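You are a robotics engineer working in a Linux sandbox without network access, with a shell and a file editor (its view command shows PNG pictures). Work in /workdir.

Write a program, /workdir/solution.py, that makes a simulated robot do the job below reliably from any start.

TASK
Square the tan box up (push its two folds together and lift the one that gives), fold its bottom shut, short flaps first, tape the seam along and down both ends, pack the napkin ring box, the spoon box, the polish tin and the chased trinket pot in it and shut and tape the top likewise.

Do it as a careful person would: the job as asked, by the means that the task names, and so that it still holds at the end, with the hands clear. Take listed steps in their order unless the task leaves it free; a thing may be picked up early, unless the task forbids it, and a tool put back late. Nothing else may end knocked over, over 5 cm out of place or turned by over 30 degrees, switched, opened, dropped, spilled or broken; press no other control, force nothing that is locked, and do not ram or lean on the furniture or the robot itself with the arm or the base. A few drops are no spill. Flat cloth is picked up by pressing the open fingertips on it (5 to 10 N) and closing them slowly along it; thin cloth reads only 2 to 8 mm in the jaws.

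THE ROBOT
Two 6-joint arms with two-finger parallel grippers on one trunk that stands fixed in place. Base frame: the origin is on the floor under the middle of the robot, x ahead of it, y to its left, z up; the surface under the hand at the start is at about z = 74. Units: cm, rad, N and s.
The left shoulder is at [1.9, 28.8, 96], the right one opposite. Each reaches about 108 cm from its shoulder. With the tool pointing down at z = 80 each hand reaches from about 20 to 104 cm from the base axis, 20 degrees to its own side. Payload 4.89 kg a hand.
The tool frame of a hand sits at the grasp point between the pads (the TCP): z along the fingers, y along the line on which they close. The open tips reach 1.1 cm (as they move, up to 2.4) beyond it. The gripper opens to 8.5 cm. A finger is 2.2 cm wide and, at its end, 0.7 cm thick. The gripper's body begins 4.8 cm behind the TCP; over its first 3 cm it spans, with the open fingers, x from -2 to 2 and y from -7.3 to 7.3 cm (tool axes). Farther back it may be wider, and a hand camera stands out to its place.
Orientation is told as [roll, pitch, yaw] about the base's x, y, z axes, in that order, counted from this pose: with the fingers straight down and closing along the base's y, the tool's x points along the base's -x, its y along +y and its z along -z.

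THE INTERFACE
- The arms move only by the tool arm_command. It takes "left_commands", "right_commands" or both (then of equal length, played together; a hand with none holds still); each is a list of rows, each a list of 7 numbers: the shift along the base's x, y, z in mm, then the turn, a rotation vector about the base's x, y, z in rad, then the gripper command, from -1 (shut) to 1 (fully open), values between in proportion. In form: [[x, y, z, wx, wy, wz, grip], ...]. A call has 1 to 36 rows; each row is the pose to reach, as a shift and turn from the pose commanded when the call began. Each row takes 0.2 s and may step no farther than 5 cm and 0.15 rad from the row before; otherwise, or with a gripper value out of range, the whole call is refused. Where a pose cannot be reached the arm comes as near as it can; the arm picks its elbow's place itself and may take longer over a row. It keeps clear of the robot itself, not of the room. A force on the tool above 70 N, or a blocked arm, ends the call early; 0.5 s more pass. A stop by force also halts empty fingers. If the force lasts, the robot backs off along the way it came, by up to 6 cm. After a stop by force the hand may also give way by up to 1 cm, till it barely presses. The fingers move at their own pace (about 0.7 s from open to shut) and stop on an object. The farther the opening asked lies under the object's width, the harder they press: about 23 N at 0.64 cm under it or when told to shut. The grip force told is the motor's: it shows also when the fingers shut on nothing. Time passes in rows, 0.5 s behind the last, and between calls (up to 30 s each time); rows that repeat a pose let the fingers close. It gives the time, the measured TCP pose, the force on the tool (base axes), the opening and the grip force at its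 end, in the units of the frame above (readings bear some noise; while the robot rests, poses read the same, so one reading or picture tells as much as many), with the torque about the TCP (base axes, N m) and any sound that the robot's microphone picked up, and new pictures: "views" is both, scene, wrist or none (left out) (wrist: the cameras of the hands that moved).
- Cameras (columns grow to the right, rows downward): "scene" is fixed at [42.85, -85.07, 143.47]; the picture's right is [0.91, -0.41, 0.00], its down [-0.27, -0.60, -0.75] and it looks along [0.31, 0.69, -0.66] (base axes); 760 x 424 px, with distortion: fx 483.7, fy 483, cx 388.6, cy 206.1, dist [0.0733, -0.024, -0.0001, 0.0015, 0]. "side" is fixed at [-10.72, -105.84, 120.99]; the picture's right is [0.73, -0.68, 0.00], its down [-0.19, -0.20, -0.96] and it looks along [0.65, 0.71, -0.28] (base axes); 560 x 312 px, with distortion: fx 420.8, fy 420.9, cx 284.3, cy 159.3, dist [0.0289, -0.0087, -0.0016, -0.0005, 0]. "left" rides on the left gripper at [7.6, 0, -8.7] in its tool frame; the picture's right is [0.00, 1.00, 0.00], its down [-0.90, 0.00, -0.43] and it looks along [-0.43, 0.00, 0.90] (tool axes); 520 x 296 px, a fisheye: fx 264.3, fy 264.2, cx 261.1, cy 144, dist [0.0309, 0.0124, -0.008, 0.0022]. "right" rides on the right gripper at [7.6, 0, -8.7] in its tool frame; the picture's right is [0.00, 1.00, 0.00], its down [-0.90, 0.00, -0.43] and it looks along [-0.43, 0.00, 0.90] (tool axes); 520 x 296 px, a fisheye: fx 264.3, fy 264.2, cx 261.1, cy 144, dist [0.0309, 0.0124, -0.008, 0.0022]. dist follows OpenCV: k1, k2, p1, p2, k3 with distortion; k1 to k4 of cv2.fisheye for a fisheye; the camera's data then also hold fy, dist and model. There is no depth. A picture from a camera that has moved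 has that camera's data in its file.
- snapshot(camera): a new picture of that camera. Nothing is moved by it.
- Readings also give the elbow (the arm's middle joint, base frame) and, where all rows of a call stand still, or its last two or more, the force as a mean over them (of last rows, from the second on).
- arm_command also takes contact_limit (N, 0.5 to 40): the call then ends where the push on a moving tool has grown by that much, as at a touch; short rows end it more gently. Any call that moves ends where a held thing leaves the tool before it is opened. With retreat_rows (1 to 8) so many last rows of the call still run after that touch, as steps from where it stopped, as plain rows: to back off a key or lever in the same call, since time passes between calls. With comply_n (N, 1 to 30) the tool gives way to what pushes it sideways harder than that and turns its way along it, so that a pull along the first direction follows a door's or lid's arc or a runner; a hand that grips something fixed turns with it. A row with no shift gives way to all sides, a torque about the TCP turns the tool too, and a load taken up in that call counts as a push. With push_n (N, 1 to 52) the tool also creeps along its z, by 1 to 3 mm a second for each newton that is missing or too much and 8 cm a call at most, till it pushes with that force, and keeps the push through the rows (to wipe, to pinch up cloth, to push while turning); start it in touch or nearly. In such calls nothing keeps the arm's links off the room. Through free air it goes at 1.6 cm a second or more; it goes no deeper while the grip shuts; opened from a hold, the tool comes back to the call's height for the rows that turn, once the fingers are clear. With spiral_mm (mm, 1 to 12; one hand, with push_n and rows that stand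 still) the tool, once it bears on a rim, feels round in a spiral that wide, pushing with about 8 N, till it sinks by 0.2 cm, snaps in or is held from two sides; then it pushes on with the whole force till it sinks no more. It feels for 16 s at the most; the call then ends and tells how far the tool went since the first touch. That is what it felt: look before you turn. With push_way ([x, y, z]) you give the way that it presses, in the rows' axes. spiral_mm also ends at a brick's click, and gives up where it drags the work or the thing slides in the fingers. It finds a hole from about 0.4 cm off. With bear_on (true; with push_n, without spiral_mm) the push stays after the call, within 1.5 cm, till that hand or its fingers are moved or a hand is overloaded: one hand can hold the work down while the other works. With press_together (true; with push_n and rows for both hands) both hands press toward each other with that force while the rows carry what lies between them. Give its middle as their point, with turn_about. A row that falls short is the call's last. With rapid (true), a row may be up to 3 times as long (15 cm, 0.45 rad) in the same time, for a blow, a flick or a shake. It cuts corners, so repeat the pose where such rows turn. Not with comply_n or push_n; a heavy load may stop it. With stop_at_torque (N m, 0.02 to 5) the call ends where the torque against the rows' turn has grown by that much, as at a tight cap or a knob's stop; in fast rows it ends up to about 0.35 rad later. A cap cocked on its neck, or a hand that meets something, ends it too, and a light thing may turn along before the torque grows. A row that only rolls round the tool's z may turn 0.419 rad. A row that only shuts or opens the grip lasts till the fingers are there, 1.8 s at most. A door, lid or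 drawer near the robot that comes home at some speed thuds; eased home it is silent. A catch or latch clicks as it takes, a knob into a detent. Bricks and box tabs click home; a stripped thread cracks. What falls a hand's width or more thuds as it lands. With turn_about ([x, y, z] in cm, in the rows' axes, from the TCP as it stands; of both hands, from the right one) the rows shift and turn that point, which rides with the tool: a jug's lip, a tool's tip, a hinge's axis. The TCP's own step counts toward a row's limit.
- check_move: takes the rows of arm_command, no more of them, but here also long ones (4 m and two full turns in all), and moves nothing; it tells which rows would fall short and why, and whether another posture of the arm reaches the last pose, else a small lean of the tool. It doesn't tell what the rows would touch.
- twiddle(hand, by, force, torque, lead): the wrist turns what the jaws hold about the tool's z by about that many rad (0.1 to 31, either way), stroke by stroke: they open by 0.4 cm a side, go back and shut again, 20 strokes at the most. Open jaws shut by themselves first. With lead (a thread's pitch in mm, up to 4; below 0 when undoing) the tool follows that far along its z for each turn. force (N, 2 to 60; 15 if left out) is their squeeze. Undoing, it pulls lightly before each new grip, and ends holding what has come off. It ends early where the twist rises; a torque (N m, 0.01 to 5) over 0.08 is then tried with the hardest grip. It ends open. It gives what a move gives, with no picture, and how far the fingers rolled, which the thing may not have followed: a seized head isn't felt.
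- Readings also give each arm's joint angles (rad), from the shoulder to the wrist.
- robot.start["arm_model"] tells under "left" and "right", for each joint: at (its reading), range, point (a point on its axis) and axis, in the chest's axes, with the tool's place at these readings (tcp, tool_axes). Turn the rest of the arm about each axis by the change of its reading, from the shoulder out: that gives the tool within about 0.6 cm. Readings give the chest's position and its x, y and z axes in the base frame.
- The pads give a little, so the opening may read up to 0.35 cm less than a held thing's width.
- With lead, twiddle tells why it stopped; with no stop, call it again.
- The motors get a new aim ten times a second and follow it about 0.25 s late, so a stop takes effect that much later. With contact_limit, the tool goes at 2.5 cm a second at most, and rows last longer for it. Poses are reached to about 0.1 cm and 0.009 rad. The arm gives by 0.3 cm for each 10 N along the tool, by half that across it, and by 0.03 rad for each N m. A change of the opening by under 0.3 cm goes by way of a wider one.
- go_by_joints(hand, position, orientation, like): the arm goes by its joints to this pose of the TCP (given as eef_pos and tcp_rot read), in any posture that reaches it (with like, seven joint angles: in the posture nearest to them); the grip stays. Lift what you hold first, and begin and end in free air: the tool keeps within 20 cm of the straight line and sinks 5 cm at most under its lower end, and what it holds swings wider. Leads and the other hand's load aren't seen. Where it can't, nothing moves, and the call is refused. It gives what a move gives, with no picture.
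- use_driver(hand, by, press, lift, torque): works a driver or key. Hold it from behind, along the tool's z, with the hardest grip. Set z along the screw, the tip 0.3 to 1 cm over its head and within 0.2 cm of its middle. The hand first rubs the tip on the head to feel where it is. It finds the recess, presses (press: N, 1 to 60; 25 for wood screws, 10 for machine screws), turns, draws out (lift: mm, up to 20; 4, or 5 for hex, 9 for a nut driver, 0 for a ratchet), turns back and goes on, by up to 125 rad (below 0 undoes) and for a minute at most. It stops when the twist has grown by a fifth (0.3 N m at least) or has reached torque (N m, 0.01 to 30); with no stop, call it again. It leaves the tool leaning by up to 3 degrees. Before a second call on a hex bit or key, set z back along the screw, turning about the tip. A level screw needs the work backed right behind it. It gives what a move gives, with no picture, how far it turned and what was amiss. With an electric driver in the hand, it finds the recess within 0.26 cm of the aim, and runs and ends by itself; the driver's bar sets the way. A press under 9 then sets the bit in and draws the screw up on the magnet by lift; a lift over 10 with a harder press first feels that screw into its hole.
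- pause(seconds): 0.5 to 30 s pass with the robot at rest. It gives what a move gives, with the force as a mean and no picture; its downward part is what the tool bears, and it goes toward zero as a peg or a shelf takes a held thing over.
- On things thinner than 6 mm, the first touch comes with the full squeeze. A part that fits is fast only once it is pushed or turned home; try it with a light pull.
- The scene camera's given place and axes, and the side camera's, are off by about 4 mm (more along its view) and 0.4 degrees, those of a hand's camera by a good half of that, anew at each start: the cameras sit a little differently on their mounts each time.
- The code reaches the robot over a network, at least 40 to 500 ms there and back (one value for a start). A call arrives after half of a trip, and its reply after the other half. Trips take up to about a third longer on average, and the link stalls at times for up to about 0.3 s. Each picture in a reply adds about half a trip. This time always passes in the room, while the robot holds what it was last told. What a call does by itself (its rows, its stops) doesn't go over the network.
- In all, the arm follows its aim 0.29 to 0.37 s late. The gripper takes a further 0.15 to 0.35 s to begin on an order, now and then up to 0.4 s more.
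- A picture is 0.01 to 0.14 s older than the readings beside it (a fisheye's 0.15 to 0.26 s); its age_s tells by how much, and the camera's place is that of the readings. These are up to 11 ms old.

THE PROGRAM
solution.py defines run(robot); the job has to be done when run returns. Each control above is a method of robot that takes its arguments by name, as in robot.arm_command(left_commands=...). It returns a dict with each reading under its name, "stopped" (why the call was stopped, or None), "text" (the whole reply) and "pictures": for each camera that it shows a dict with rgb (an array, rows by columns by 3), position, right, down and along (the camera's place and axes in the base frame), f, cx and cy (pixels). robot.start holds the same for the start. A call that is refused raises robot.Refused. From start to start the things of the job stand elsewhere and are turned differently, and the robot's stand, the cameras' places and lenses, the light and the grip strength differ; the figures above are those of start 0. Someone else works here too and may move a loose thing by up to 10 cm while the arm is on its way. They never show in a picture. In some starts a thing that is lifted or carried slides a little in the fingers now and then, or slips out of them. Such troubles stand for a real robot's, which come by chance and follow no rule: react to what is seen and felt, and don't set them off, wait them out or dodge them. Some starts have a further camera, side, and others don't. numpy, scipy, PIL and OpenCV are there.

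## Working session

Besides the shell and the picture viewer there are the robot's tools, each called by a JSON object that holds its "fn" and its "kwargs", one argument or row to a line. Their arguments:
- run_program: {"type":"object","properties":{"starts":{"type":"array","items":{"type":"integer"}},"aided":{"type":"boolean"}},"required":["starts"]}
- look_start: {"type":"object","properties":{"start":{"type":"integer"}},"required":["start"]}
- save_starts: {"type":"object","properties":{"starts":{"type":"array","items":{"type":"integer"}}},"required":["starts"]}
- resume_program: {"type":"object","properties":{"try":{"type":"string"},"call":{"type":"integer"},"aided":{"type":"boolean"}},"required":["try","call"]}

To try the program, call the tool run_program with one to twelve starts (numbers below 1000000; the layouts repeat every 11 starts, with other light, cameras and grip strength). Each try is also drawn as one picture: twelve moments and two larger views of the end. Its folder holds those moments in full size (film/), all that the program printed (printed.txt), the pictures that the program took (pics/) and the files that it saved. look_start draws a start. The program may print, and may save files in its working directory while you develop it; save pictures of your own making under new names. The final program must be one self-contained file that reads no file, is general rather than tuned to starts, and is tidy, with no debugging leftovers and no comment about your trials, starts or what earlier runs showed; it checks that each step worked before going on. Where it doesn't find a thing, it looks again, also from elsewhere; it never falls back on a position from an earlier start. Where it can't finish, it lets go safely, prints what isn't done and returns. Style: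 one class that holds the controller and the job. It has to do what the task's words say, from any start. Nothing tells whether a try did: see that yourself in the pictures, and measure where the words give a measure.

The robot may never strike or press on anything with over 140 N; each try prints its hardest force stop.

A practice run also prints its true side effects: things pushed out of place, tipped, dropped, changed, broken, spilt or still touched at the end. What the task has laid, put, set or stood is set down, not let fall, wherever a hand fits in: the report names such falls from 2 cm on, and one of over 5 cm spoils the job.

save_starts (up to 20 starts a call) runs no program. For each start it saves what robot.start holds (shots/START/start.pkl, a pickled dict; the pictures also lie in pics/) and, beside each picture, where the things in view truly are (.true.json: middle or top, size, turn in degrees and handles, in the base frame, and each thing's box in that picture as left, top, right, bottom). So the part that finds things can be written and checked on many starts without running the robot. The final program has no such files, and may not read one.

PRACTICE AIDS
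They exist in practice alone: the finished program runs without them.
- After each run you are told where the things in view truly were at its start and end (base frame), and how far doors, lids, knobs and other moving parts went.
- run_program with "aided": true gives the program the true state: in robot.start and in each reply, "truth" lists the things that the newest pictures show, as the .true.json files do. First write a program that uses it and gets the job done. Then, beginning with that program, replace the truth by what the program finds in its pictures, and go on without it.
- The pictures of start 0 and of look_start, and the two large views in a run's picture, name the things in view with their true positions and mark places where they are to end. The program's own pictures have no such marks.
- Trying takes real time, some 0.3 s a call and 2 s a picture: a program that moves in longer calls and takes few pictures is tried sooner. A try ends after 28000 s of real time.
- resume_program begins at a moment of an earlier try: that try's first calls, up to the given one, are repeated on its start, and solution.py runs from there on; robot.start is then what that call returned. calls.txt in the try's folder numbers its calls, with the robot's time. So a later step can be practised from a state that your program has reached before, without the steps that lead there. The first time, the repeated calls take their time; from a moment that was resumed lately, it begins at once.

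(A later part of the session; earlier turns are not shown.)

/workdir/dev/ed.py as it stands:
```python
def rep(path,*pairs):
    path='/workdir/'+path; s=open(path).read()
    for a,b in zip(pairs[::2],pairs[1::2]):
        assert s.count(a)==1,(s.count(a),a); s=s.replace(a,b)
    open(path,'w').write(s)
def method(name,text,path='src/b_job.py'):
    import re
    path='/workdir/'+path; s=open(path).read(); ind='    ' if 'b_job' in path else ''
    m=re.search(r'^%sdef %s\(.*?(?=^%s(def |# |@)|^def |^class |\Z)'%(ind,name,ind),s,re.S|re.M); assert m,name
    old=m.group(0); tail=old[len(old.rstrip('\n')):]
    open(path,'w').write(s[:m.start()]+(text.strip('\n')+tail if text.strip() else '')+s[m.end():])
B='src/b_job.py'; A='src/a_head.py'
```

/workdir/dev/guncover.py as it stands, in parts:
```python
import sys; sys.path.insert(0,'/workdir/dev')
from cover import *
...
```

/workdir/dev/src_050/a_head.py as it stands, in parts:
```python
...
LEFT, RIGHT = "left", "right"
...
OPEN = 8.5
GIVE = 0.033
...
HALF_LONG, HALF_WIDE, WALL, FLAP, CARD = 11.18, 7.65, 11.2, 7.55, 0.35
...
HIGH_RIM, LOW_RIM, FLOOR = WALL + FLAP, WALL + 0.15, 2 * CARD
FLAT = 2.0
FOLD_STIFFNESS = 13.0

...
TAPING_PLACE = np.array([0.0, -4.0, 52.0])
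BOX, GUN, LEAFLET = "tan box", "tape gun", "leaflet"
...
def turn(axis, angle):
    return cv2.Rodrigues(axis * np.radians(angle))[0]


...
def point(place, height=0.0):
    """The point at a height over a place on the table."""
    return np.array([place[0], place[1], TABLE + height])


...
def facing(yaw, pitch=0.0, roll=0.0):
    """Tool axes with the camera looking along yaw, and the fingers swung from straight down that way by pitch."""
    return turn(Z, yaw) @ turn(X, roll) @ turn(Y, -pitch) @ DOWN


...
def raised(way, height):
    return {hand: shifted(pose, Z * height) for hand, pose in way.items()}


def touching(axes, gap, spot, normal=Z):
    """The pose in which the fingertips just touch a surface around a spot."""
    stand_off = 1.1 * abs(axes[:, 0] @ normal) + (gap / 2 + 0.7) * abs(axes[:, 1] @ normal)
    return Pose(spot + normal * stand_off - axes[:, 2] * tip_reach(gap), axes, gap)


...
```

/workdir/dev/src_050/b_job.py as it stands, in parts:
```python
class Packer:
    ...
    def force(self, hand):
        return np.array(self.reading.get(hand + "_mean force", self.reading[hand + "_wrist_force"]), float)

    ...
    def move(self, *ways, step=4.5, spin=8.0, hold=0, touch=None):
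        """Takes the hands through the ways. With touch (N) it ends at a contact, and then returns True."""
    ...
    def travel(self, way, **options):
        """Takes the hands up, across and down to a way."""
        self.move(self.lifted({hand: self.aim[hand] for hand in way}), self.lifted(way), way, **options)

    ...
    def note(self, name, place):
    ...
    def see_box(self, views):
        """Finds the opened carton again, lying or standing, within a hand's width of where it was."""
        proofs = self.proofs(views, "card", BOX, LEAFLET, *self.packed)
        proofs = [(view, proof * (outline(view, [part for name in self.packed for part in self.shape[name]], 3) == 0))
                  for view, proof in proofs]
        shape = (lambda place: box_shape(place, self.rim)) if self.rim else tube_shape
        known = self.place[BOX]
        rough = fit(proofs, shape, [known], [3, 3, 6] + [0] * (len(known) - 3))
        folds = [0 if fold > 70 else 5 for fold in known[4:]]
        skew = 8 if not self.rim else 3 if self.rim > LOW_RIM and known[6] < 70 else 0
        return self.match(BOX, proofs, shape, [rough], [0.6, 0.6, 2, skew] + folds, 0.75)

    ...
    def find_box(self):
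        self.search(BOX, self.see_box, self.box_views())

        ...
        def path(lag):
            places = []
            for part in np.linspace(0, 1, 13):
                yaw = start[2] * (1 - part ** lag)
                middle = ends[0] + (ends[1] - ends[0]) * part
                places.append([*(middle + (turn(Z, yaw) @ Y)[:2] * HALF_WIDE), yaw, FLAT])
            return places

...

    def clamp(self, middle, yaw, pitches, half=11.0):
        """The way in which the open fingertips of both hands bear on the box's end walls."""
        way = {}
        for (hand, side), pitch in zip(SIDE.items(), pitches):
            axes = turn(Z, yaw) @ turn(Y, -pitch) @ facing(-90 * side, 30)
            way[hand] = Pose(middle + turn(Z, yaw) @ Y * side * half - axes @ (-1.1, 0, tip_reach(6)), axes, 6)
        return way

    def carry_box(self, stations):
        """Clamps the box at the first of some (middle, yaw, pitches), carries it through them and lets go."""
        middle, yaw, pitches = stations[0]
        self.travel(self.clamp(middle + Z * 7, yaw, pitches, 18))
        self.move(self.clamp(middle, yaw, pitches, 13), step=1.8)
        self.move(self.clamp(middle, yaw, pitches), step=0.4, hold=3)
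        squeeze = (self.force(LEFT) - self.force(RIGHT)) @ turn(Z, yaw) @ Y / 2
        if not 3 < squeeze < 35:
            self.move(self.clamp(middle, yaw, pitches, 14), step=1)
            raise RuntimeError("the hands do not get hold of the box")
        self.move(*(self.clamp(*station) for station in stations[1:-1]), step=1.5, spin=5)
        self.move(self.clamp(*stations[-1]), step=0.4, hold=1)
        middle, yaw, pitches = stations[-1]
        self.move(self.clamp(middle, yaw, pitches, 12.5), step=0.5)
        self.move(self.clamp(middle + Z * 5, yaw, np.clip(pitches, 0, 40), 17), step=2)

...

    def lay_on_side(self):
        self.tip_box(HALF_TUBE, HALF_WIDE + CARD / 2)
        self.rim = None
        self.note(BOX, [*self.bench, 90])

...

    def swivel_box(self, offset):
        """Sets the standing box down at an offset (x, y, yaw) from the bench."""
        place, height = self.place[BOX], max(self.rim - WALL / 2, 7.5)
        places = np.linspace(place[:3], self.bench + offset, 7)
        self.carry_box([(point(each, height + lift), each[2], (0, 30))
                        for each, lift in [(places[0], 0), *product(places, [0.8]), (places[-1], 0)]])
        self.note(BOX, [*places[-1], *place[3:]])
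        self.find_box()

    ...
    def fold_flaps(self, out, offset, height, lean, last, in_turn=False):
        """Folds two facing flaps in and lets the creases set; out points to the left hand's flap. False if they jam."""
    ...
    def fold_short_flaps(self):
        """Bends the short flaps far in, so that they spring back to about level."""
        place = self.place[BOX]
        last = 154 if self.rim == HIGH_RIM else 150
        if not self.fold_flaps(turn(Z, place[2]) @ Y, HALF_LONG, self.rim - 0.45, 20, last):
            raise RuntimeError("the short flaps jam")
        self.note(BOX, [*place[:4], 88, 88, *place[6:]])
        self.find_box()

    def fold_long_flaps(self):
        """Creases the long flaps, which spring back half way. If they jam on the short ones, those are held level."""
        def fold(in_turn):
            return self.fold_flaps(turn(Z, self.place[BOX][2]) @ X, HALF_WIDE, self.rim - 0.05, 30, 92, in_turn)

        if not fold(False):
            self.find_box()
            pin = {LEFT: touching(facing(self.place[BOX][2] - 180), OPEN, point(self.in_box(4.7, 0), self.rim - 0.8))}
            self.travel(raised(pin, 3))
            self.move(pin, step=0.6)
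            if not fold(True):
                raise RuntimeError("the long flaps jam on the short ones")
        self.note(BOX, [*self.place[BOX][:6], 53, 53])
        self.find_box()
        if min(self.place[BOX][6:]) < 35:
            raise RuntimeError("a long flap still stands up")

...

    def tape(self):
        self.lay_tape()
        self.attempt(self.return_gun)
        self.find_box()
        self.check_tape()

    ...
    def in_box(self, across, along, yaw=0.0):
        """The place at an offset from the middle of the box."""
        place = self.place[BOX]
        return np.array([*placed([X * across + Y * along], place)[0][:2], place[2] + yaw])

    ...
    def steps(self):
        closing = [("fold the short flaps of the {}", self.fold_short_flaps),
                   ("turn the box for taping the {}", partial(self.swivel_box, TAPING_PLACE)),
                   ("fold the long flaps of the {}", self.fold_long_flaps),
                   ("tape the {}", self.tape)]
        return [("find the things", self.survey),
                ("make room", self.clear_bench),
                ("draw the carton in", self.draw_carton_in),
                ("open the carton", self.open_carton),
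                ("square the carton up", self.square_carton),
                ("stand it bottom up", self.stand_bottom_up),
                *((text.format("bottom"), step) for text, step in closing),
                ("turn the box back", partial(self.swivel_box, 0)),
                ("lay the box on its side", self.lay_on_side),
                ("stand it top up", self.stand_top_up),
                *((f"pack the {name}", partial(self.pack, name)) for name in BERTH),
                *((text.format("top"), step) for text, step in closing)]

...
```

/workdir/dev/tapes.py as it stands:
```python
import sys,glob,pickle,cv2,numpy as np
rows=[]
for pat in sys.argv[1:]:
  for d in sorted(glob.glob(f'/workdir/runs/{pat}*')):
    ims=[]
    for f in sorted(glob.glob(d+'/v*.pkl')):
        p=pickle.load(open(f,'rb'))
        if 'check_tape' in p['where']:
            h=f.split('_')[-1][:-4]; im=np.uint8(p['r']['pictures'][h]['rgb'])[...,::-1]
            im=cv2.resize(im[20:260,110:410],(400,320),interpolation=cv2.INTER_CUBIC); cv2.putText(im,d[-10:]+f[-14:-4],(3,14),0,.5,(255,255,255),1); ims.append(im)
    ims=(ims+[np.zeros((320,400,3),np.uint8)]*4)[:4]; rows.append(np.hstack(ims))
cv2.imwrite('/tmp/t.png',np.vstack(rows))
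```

View /tmp/g.png

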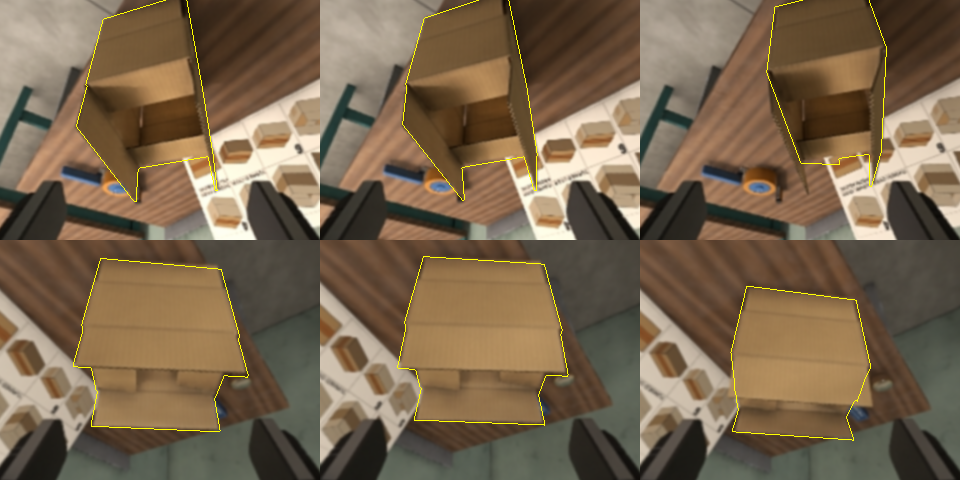

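```bash
cd /workdir && cat > /tmp/e6.py <<'EOF'
import sys; sys.path.insert(0,'/workdir/dev')
from ed import *
rep(B,'last = 154 if self.rim == HIGH_RIM else 150','last = 153 if self.packed else 161',
'[*place[:4], 88, 88, *place[6:]]','[*place[:4], LEVEL, LEVEL, *place[6:]]',
'folds = [0 if fold > 70 else 5 for fold in known[4:]]','folds = [5 if fold < LEVEL else 0 for fold in known[4:]]',
'known[6] < 70','known[6] < LEVEL')
rep(A,'FLAT = 2.0\n','FLAT, LEVEL = 2.0, 88.0\n')
method('fold_long_flaps','''
    def pin_short_flaps(self):
        """Holds both short flaps level under the left hand's open fingers."""
        pin = {LEFT: touching(facing(self.place[BOX][2] - 180), OPEN, point(self.in_box(4.7, 0), self.rim - 0.8))}
        self.travel(raised(pin, 3))
        self.move(pin, step=0.6)

    def fold_long_flaps(self):
        """Creases the long flaps; they spring back half way and are held down again for the tape.

        They jam on a short flap that stands too high. Only the packed box is heavy enough to fold them in turn.
        """
        def fold(in_turn):
            return self.fold_flaps(turn(Z, self.place[BOX][2]) @ X, HALF_WIDE, self.rim - 0.05, 30, 92, in_turn)

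        if not fold(False):
            self.find_box()
            if self.packed:
                self.pin_short_flaps()
            else:
                self.fold_short_flaps()
            if not fold(bool(self.packed)):
                raise RuntimeError("the long flaps jam on the short ones")
        self.note(BOX, [*self.place[BOX][:6], 53, 53])
        self.find_box()
        if min(self.place[BOX][6:]) < 35:
            raise RuntimeError("a long flap still stands up")
''')
rep(B,'def clamp(self, middle, yaw, pitches, half=11.0):','def clamp(self, middle, yaw, pitches, half):',
'''        self.move(self.clamp(middle, yaw, pitches), step=0.4, hold=3)
        squeeze = (self.force(LEFT) - self.force(RIGHT)) @ turn(Z, yaw) @ Y / 2
        if not 3 < squeeze < 35:
''','''        half = 11.0
        for _ in range(4):
            self.move(self.clamp(middle, yaw, pitches, half), step=0.4, hold=3)
            squeeze = (self.force(LEFT) - self.force(RIGHT)) @ turn(Z, yaw) @ Y / 2
            if 7 < squeeze < 15:
                break
            half += (squeeze - 10.5) * GIVE
        else:
''','self.clamp(*station) for','self.clamp(*station, half) for','self.clamp(*stations[-1]), step','self.clamp(*stations[-1], half), step')
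EOF
python3 /tmp/e6.py; python3 dev/sum.py 051 | cut -c1-190 | grep -v start34 | head -70; python3 dev/tapes.py 051
```

```text
     27 [62] clear_bench/park/pick/follow l [88.1 9.9 78.3] F[0 1 1] g6.4 stopped in row 12 (left hand): TOUCH
     60 [136] open_carton/lift_fold l [74.6 6.5 76. ] F[-1 47 4] g6.0 r [ 73.6 -32.4 77. ] F[ 0 -49 4] g6.0
     !!! TROUBLE the hands do not get hold of the box
     123 [300] fold_long_flaps/fold/fold_flaps l [78. -4.5 99.7] F[2 3 0] g0.0 r [ 69.4 -17.1 99.8] F[-2 -4 1] g0.0 stopped in row 20 (left hand): TOUCH
     141 SEE tan bo [77.3 -6.9 46.9  1.4] c=0.84 err=0.0 
     !!! TROUBLE a long flap still stands up
     145 SEE tan bo [77.4 -6.8 47.1  1.6] c=0.82 err=0.0 
     150 [371] fold_long_flaps/fold/fold_flaps l [ 81.8 -0.6 100.1] F[ 3 3 -1] g0.0 r [ 73.2 -12.5 99.8] F[-3 -4 2] g0.0 stopped in row 20 (right hand): TOUCH
     152 SEE tan bo [77.9 -6.  46.9  2.4] c=0.82 err=0.0 
     !!! TROUBLE a flap was missed
     171 SEE tan bo [83.  -3.1 45.3  2.5] c=0.86 err=0.0 
     174 [436] fold_long_flaps/fold/fold_flaps/travel l [ 90.7 8.5 105. ] F[ 1 0 -1] g0.0 r [ 73.6 -14.1 104.1] F[0 0 0] g0.0 left hand out of reach, approached as far as the 
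     !!! TROUBLE a pose is out of reach
     178 SEE tan bo [83.1 -3.1 46.   2.8] c=0.82 err=0.0 
     181 [451] fold_long_flaps/fold/fold_flaps/travel l [ 90.6 8.5 105. ] F[0 1 0] g0.0 r [ 73.4 -13.8 103.8] F[0 0 0] g0.0 left hand out of reach, approached as far as the ar
     !!! TROUBLE a pose is out of reach
     185 SEE tan bo [83.1 -3.  46.1  3.3] c=0.82 err=0.0 
     188 [466] fold_long_flaps/fold/fold_flaps/travel l [ 90.9 9. 104.9] F[0 0 0] g0.0 r [ 73.6 -14.3 104.3] F[0 0 0] g0.0 left hand out of reach, approached as far as the arm
     !!! TROUBLE a pose is out of reach
051_start35 steps 0:3 1:30 2:23 3:12 4:13 5:10 6:10 7:10 8:10 9:58 10:10 11:7 12:10 13:17 14:16 15:17 16:17 17:10 18:10 19:10 20:56
     61 [135] open_carton/lift_fold l [73.1 6.3 76. ] F[-1 46 6] g6.0 r [ 73.4 -32.7 77.1] F[ 1 -50 3] g6.0
051_start36 steps 0:3 1:20 2:13 3:12 4:12 5:10 6:10 7:10 8:10 9:58 10:10 11:7 12:10 13:17 14:16 15:16 16:17 17:10 18:10 19:10 20:53
     41 [95] open_carton/lift_fold l [75. 7.1 75.9] F[ 0 44 6] g6.1 r [ 73.8 -31.9 77.2] F[ 0 -49 3] g6.1
051_start37 steps 0:3 1:10 2:13 3:12 4:13 5:10 6:10 7:10 8:10 9:58 10:10 11:9 12:11 13:17 14:17 15:16 16:18 17:10 18:10 19:10 20:55
     31 [80] open_carton/lift_fold l [74.1 7.4 76. ] F[ 0 46 4] g6.0 r [ 73.1 -31.6 77.1] F[ -1 -50 3] g6.0
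051_start38 steps 0:3 1:48 2:22 3:12 4:14 5:10 6:10 7:10 8:10 9:62 10:10 11:7 12:10 13:17 14:16 15:16 15:17 16:17 17:10 18:10 19:10 20:54
     17 [39] clear_bench/park/pick/follow l [79.8 10.9 78.4] F[0 0 2] g6.5 stopped in row 12 (left hand): TOUCH
     78 [188] open_carton/lift_fold l [73.1 6.3 75.9] F[-2 43 7] g6.0 r [ 73.6 -32.6 77. ] F[ 2 -48 3] g6.0
     192 [501] tape/return_gun/put_gun_back r [ 81.8 -55.2 78.9] F[0 0 2] g2.2 stopped in row 3 (right hand): TOUCH
     268 [699] pack l [63.7 26. 98.3] F[-1 0 0] g0.0 stopped in row 8 (left hand): the held thing left the tool; the commanded pose is now the measured one
     !!! TROUBLE the polish tin slipped out of the fingers
     274 SEE polish [ 45. -95.   0.] c=0.0 err=0.0 tilt None
051_start39 steps 0:3 1:30 2:13 3:12 4:12 5:10 6:10 7:10 8:10 9:58 10:10 11:7 12:10 13:17 14:16 15:16 16:17 17:10 18:10 19:10 20:58
     51 [124] open_carton/lift_fold l [73.2 10.7 76.1] F[-2 46 6] g6.0 r [ 74.5 -28.3 76.9] F[ 2 -49 3] g6.0
051_start40 steps 0:3 1:0 2:12 3:12 4:12 5:10 6:10 7:10 8:10 9:59 10:10 11:7 12:10 13:17 14:17 15:16 16:17 17:10 18:10 19:10 20:55
     20 [41] open_carton/lift_fold l [73.4 8.1 76. ] F[-1 46 4] g6.0 r [ 73.2 -30.9 77.1] F[ 0 -49 3] g6.0
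     310 [795] tape/return_gun/put_gun_back r [ 74.1 -46.6 77.6] F[-1 0 -2] g2.2 stopped in row 4 (right hand): TOUCH
051_start41 steps 0:3 1:56 2:12 3:12 4:12 5:10 6:10 7:10 8:10 9:59 10:10 11:7 12:10 13:17 14:18 15:16 16:18 17:10 18:10 19:10 20:54
     7 [13] clear_bench/park/pick/follow l [88.3 7.4 78.4] F[-1 0 2] g6.5 stopped in row 12 (left hand): TOUCH
     33 [76] clear_bench/park/pick/slide/follow l [101. -2.8 80.8] F[1 0 0] g0.0 stopped in row 28 (left hand): TOUCH
     76 [183] open_carton/lift_fold l [74.5 5.4 76. ] F[-2 46 4] g6.0 r [ 74.4 -33.5 77.1] F[ 2 -50 4] g6.0
051_start42 steps 0:3 1:20 2:14 3:12 4:13 5:10 6:10 7:10 8:10 9:59 10:10 11:7 12:10 13:17 14:16 15:17 16:18 17:10 18:10 19:10 20:56
     42 [105] open_carton/lift_fold l [74.6 6.6 76. ] F[-1 45 4] g6.0 r [ 74.4 -32.4 77. ] F[ 0 -48 3] g6.1
     335 [938] tape/return_gun/put_gun_back r [ 77.7 -56.6 77.6] F[ 0 0 -2] g2.2 stopped in row 4 (right hand): TOUCH
051_start43 steps 0:3 1:10 2:13 3:12 4:12 5:10 6:10 7:10 8:10 9:58 10:10 11:7 12:10 13:17 14:17 15:17 16:17 17:10 18:10 19:10 20:54
     31 [69] open_carton/lift_fold l [74.2 6.6 75.9] F[-2 43 4] g6.0 r [ 75.4 -32.3 77. ] F[ 2 -47 2] g6.0
051_start44 steps 0:3 1:30 2:14 3:12 4:13 5:10 6:10 7:10 8:10 9:64 10:10 11:7 12:10 13:17 14:17 15:16 16:17 17:10 18:10 19:10 20:59
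     52 [128] open_carton/lift_fold l [73.8 6.1 75.9] F[ 0 42 6] g6.0 r [ 73.3 -32.9 77.3] F[ -1 -47 3] g6.0
     167 [428] tape/return_gun/put_gun_back r [ 85. -70.1 77.6] F[ 0 0 -3] g2.2 stopped in row 4 (right hand): TOUCH
```

View /tmp/t.png

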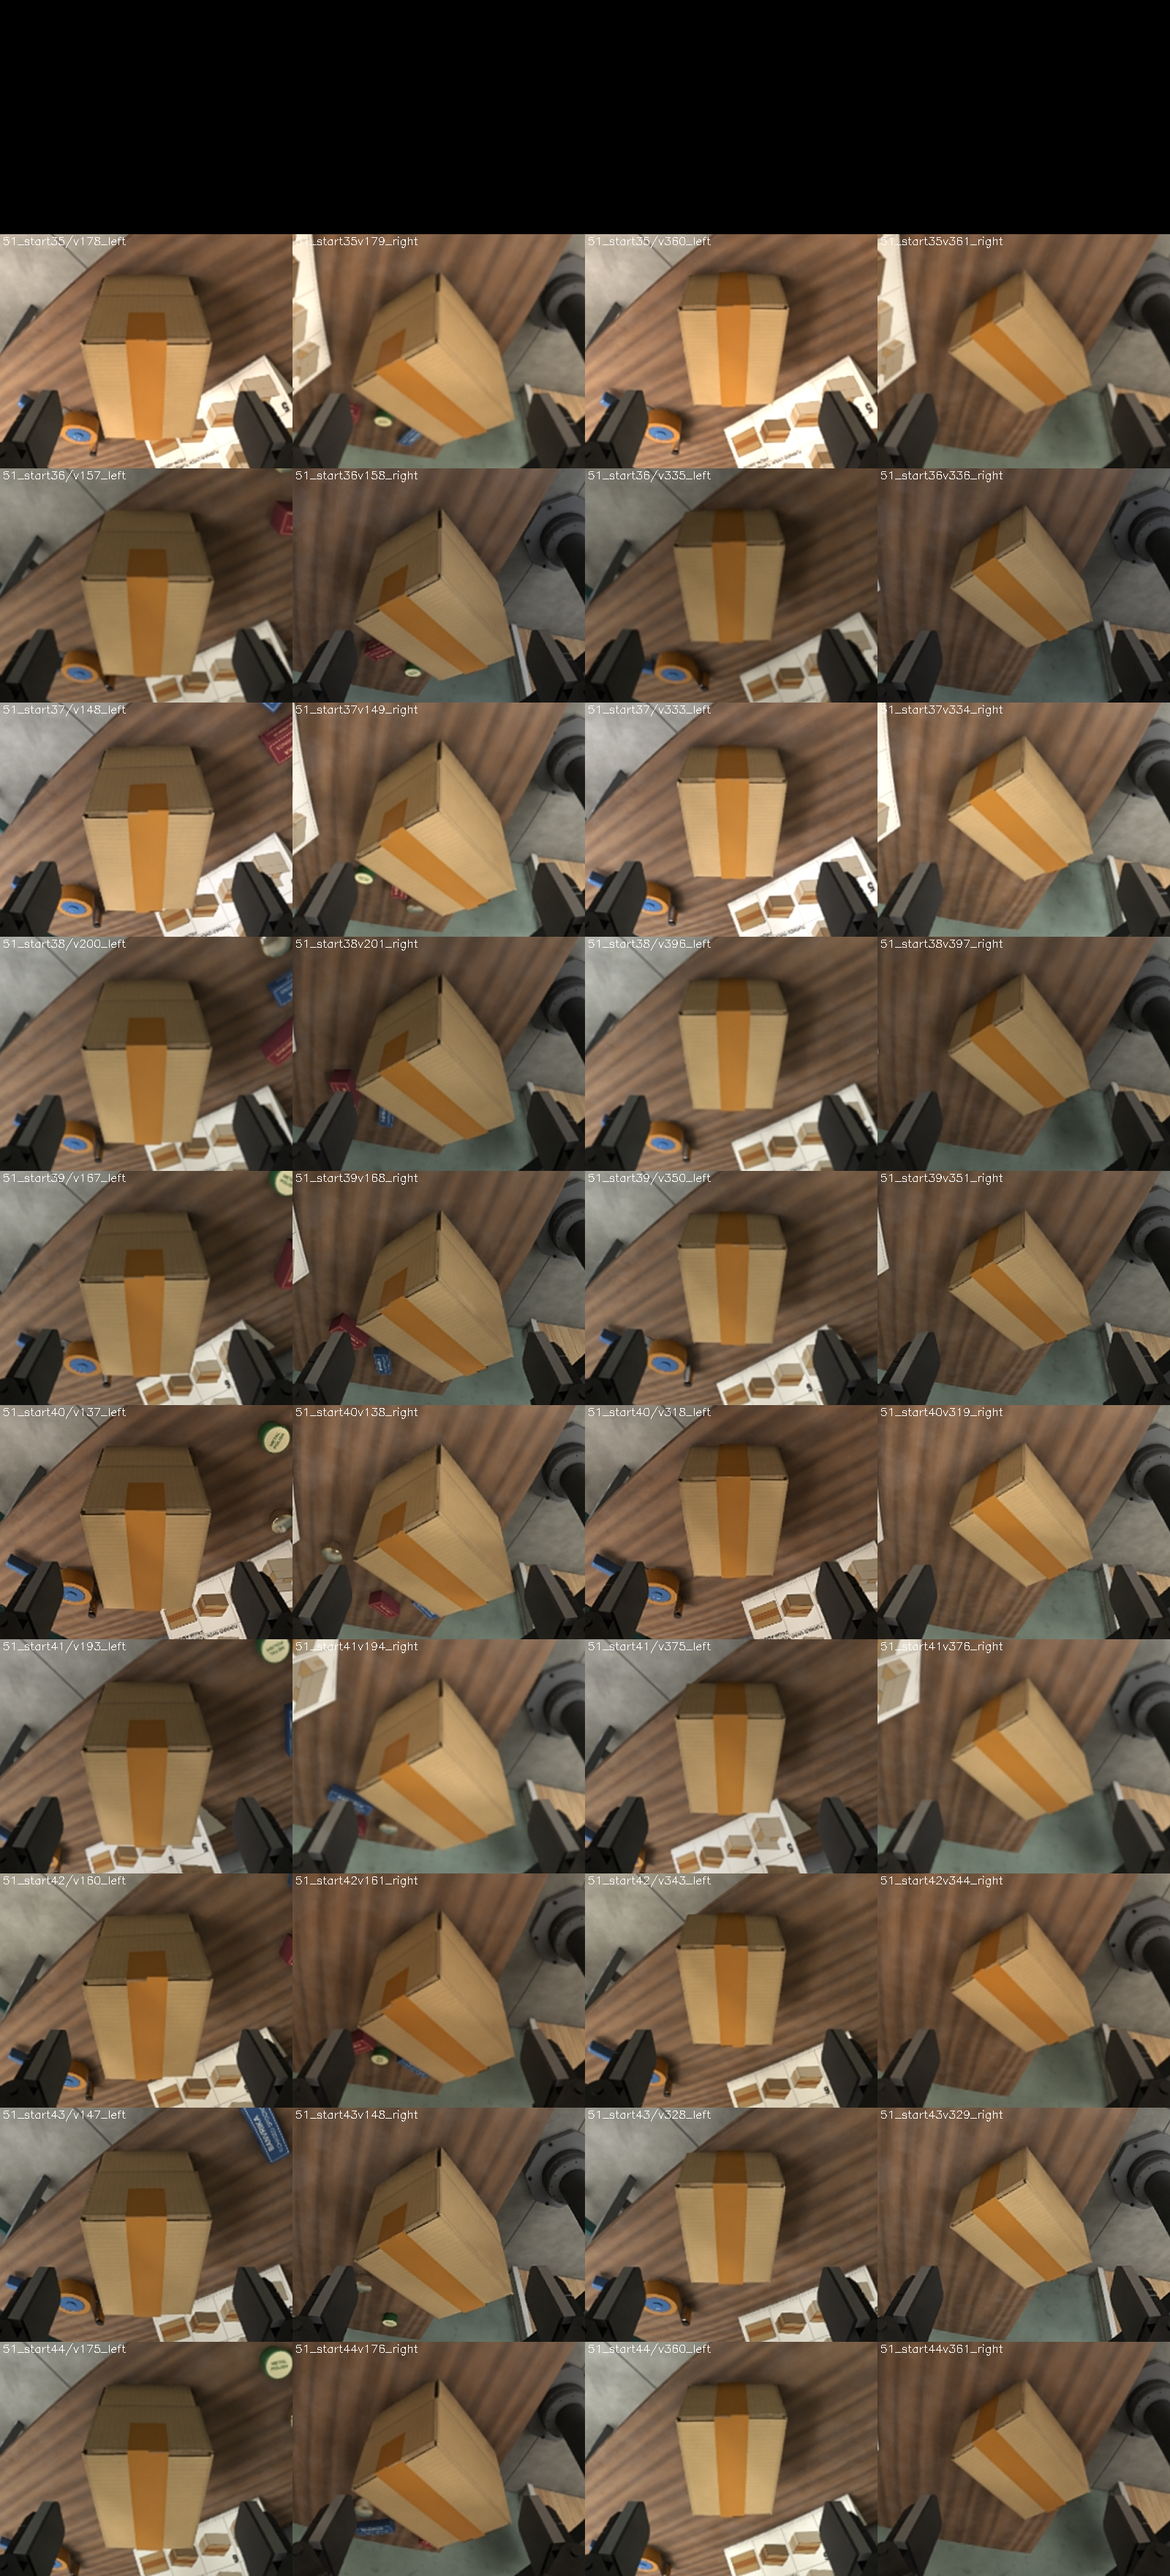

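```bash
cd /workdir && for p in 34:27 38:17 41:7; do s=${p%:*}; c=${p#*:}; grep -B3 -A7 "^$c \[" runs/051_start$s/log.txt | cut -c1-110; echo; done; python3 -c "
import cv2,numpy as np
r=lambda n:cv2.resize(cv2.imread('runs/051_start'+n+'_left.png')[90:310,270:530],None,fx=1.5,fy=1.5)
cv2.imwrite('/tmp/g.png',np.hstack([r('34/v025'),r('38/v015'),r('41/v005')]))"
```

```text
24 [57] clear_bench/park/pick/travel l [88.   9.7 85.8] F[0 0 0] g6.4
   SEE spoon box [87.9   9.94 91.42] c=0.89 
26 [58] clear_bench/park/pick/follow l [87.9 10.  82.3] F[0 0 0] g6.4
27 [62] clear_bench/park/pick/follow l [88.1  9.9 78.3] F[0 1 1] g6.4 stopped in row 12 (left hand): the force
28 [63] clear_bench/park/pick/follow l [88.   9.9 78.6] F[0 1 0] g6.4
29 [66] clear_bench/park/pick/withdraw/follow l [88.  10.1 88. ] F[ 0  0 -1] g6.4
30 [68] clear_bench/park/pick/travel l [88.   9.9 85.9] F[0 0 0] g6.4
   SEE spoon box [90.37  3.42 88.57] c=0.89 
32 [70] clear_bench/park/pick/travel l [90.2  5.2 85.8] F[ 0 -1  0] g6.4
   SEE spoon box [90.41  3.41 88.12] c=0.89 
34 [72] clear_bench/park/pick/follow l [90.5  4.6 82.2] F[0 0 0] g6.4

14 [33] clear_bench/park/pick/travel l [79.7 10.9 85.7] F[0 0 0] g6.5
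   SEE spoon box [79.79 10.96 93.89] c=0.90 
16 [35] clear_bench/park/pick/follow l [79.6 10.9 82.2] F[1 0 0] g6.4
17 [39] clear_bench/park/pick/follow l [79.8 10.9 78.4] F[0 0 2] g6.5 stopped in row 12 (left hand): the force
18 [40] clear_bench/park/pick/follow l [79.8 10.8 78.6] F[0 0 0] g6.5
19 [43] clear_bench/park/pick/withdraw/follow l [79.7 10.9 88.1] F[0 1 0] g6.5
20 [45] clear_bench/park/pick/travel l [79.8 10.9 85.8] F[0 0 0] g6.5
   SEE spoon box [75.78  6.11 93.3 ] c=0.89 
22 [48] clear_bench/park/pick/travel l [75.7  6.  85.8] F[0 0 0] g6.5
   SEE spoon box [75.88  6.27 94.68] c=0.90 
24 [50] clear_bench/park/pick/follow l [75.8  6.3 82.4] F[0 0 0] g6.5

4 [8] clear_bench/park/pick/travel l [88.3  7.2 85.8] F[0 0 0] g6.5
   SEE spoon box [ 88.18   7.31 -19.39] c=0.93 
6 [10] clear_bench/park/pick/follow l [88.2  7.4 82.2] F[-1  0 -1] g6.5
7 [13] clear_bench/park/pick/follow l [88.3  7.4 78.4] F[-1  0  2] g6.5 stopped in row 12 (left hand): the for
8 [14] clear_bench/park/pick/follow l [88.3  7.4 78.6] F[1 0 0] g6.5
9 [17] clear_bench/park/pick/withdraw/follow l [88.3  7.2 88. ] F[0 0 0] g6.5
10 [19] clear_bench/park/pick/travel l [88.3  7.2 85.8] F[0 0 0] g6.5
   SEE spoon box [ 92.72   9.75 162.86] c=0.92 
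12 [22] clear_bench/park/pick/travel l [91.8 10.1 85.9] F[0 0 0] g6.5
   SEE spoon box [ 92.67   9.75 162.01] c=0.93 
14 [23] clear_bench/park/pick/follow l [92.   9.9 82.2] F[ 0 -1  0] g6.5
```

View /tmp/g.png

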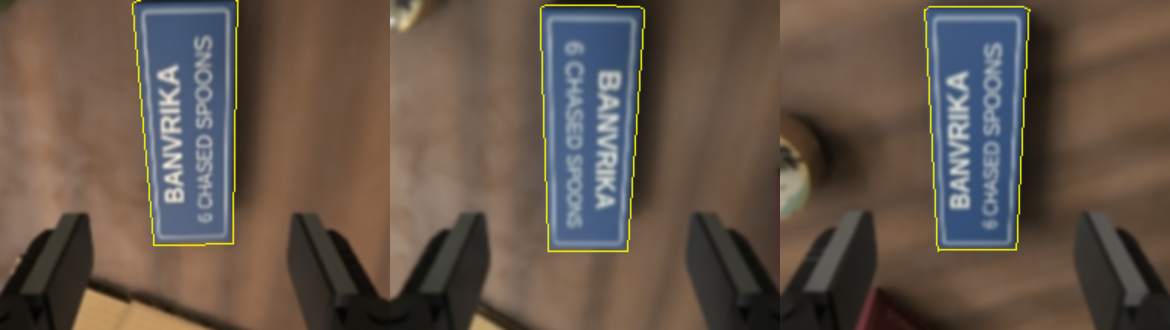

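```bash
cd /workdir && cat > /tmp/e7.py <<'EOF'
import sys; sys.path.insert(0,'/workdir/dev')
from ed import *
method('swivel_box','''
    def set_box(self, offset):
        """Sets the standing box down at an offset (x, y, yaw) from the bench, unless it stands there."""
        for _ in range(3):
            place, height = self.place[BOX], max(self.rim - WALL / 2, 7.5)
            off = place[:3] - self.bench - offset
            if np.hypot(*off[:2]) < 3 and abs(off[2]) < 6:
                return
            places = np.linspace(place[:3], self.bench + offset, 7)
            self.carry_box([(point(each, height + lift), each[2], (0, 30))
                            for each, lift in [(places[0], 0), *product(places, [0.8]), (places[-1], 0)]])
            self.note(BOX, [*places[-1], *place[3:]])
            self.find_box()
        raise RuntimeError("the box does not stand where it should")
''')
rep(B,'''        if not fold(False):
''','''        self.set_box(TAPING_PLACE)
        if not fold(False):
''','''    def tape(self):
''','''    def tape(self):
        self.set_box(TAPING_PLACE)
''','''    def lay_on_side(self):
''','''    def lay_on_side(self):
        self.set_box(0)
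''','''                   ("turn the box for taping the {}", partial(self.swivel_box, TAPING_PLACE)),
''','','''                ("turn the box back", partial(self.swivel_box, 0)),
''','')
EOF
python3 /tmp/e7.py; cat dev/dry.py; cat dev/inj.py
```

```text
import sys,glob,pickle,inspect,time; sys.path[:0]=['/workdir']
import lib, numpy as np
G={}; exec(open('/workdir/src/a_head.py').read()+open('/workdir/src/b_job.py').read(),G); globals().update({k:v for k,v in G.items() if k[0]!='_'})
stack=lambda:[f.function for f in inspect.stack(0) if f.function[0]!='<']
class Fake:
    class Refused(Exception): pass
    def __init__(s,k):
        s.k=k; s.start=pickle.load(open(f'/workdir/shots/{k}/start.pkl','rb')); s.r=dict(s.start,stopped=None,text=''); s.t=0; s.seen=set()
    def snapshot(s,camera): return pickle.load(open(glob.glob(f'/workdir/runs/022_start{s.k}/v*survey_{camera}.pkl')[0],'rb'))
    def arm_command(s,contact_limit=None,**c):
        P={h:s.job.measured(h) for h in SIDE}; st=stack(); n=len(list(c.values())[0]); s.t+=n*.2+.8; worst={}
        solids={k:faces(v) for k,v in s.job.shape.items() if k in(LEAFLET,GUN,*SIZE) and k not in s.job.held.values()}
        for i in range(n):
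            Q=dict(P)
            for h in SIDE:
                if h+'_commands' in c: r=np.array(c[h+'_commands'][i]); Q[h]=Pose(P[h].at+r[:3]/10,Rotation.from_rotvec(r[3:6]).as_matrix()@P[h].axes,(r[6]+1)*4.25)
            cl=lib.clear(Q)
            for h in SIDE:
                for k,v in solids.items():
                    if not({'set_down','take_gun','put_gun_back','slide','follow'}&set(st)) or k==LEAFLET: cl[h[0]+'~'+k[:4]]=clearance(carried([hand_skin(round(Q[h].gap,1))],Q[h])[0],v)+1.3
            for k,v in cl.items():
                if v<worst.get(k,(99,))[0]: worst[k]=v,Q
        for k,(v,q) in worst.items():
            w='/'.join(f for f in st[3:8][::-1] if f not in('attempt','run','<module>'))
            if v<(.03 if 'lim' in k else 6 if k=='arms' else 1.5) and (k,w) not in s.seen: s.seen.add((k,w)); print(f'   WARN {k} {v:.2f} {w}',*[q[h].at.round(0) for h in SIDE if k[0]==h[0] or k=='arms'],*[arm_joints(h,q[h]).round(2) for h in SIDE if k==h[0]+'lim'])
        for h,p in Q.items():
            g=p.gap
            if g<.1 and (h in s.job.held or 'pick' in st or 'take_gun' in st): g=4 if h==LEFT else 2.2
            s.r=dict(s.r,**{h+'_eef_pos':p.at,h+'_tcp_rot':Rotation.from_matrix(p.axes@DOWN).as_euler('xyz'),h+'_finger_gap':g})
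        return s.r
class Dry(Packer):
    def move(s,*w,**k):
        r=super().move(*w,**k); return r or (k.get('touch')==2.5)
    def force(s,h):
        f=stack()[1:3]
        return np.array([0,10.*SIDE[h],0]) if 'carry_box' in f else Z*next(x.frame.f_locals.get('force',20) for x in inspect.stack(0) if x.function in('bear','fold_flaps')) if {'bear','fold_flaps'}&set(f) else -4*Z if 'roll' not in f else (lambda L:L['normal']*L['force']-4*Z)(inspect.stack(0)[1].frame.f_locals)
    def look(s,*h): return super().look(*h) if s.bench is None else []
    def see_grip(s,g): return True
    def see_box(s,v): return True
    def see_gun(s,v): return super().see_gun(v) if v else True
    def see_item(s,n,v,in_box=None): return super().see_item(n,v) if v else True
    def see_flat_carton(s,v):
        if v: return super().see_flat_carton(v)
        s.nf=getattr(s,'nf',0)+1
        if s.nf>1: s.note(BOX,[*s.bench,2])
        return True
    def park(s,n): p=s.place[n]; t=time.time(); super().park(n); print('  park',n,p.round(0),'->',s.place[n].round(0),s.item_grip,'%.1fs'%(time.time()-t))
    def slide(s,n): p=s.place[n]; t=time.time(); super().slide(n); print('  slide',n,p.round(0),'->',s.place[n].round(0),'%.1fs'%(time.time()-t))
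    def check_tape(s):
        try: super().check_tape()
        except IndexError: pass
    def attempt(s,f): f()
for k in map(int,sys.argv[1:]):
    r=Fake(k); r.job=j=Dry(r); print('start',k); j.run(); print('  bench',j.bench,'leaflet',j.place.get(LEAFLET),j.place[NAPKIN],'time',round(r.t))

# ---- emulated troubles (practice only) ----
def claim():
    for i in range(99):
        try: os.mkdir(f'/tmp/inj/{i}'); return i
        except FileExistsError: pass
_move=Dev.move; _carry=Dev.carry_gun; _init=Dev.__init__
def init(s,robot):
    _init(s,robot); s.inj=dict(PLAN[claim()%len(PLAN)]); log('!!! PLAN',s.inj)
def move(s,*w,**k):
    name=s.held.get(LEFT)
    if s.inj.get(name) and where().endswith('pack') and len(w)==3:
        along=s.inj[name][0]; s.inj[name]=s.inj[name][1:]; p=shifted(w[1][LEFT],point(s.in_box(0,along))-point(w[1][LEFT].at))
        _move(s,w[0],w[1],{LEFT:p},step=3.5); _move(s,{LEFT:p._replace(gap=6.5)},hold=4); s.held.pop(LEFT); s.lost.add(name); log('!!! DROPPED',name,along); raise RuntimeError('emulated slip')
    return _move(s,*w,**k)
def carry(s,goal):
    key=('out' if goal.at[2]>TABLE+12 else 'back')+('B' if s.rim==HIGH_RIM else 'T')
    if key in s.inj:
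        how=s.inj.pop(key); _carry(s,s.upright_gun(point(s.bench-Y*38))); p=s.aim[RIGHT]
        s.move({RIGHT:p._replace(gap=3 if how=='slide' else 8)},hold=4)
        if how!='slide': s.move({RIGHT:shifted(p,-p.axes[:,2]*9,8)},hold=5); p=s.aim[RIGHT]._replace(gap=0)
        s.move({RIGHT:p},hold=3); log('!!! GUN',how); s.check_hold()
    _carry(s,goal)
Dev.move,Dev.carry_gun,Dev.__init__=move,carry,init
```

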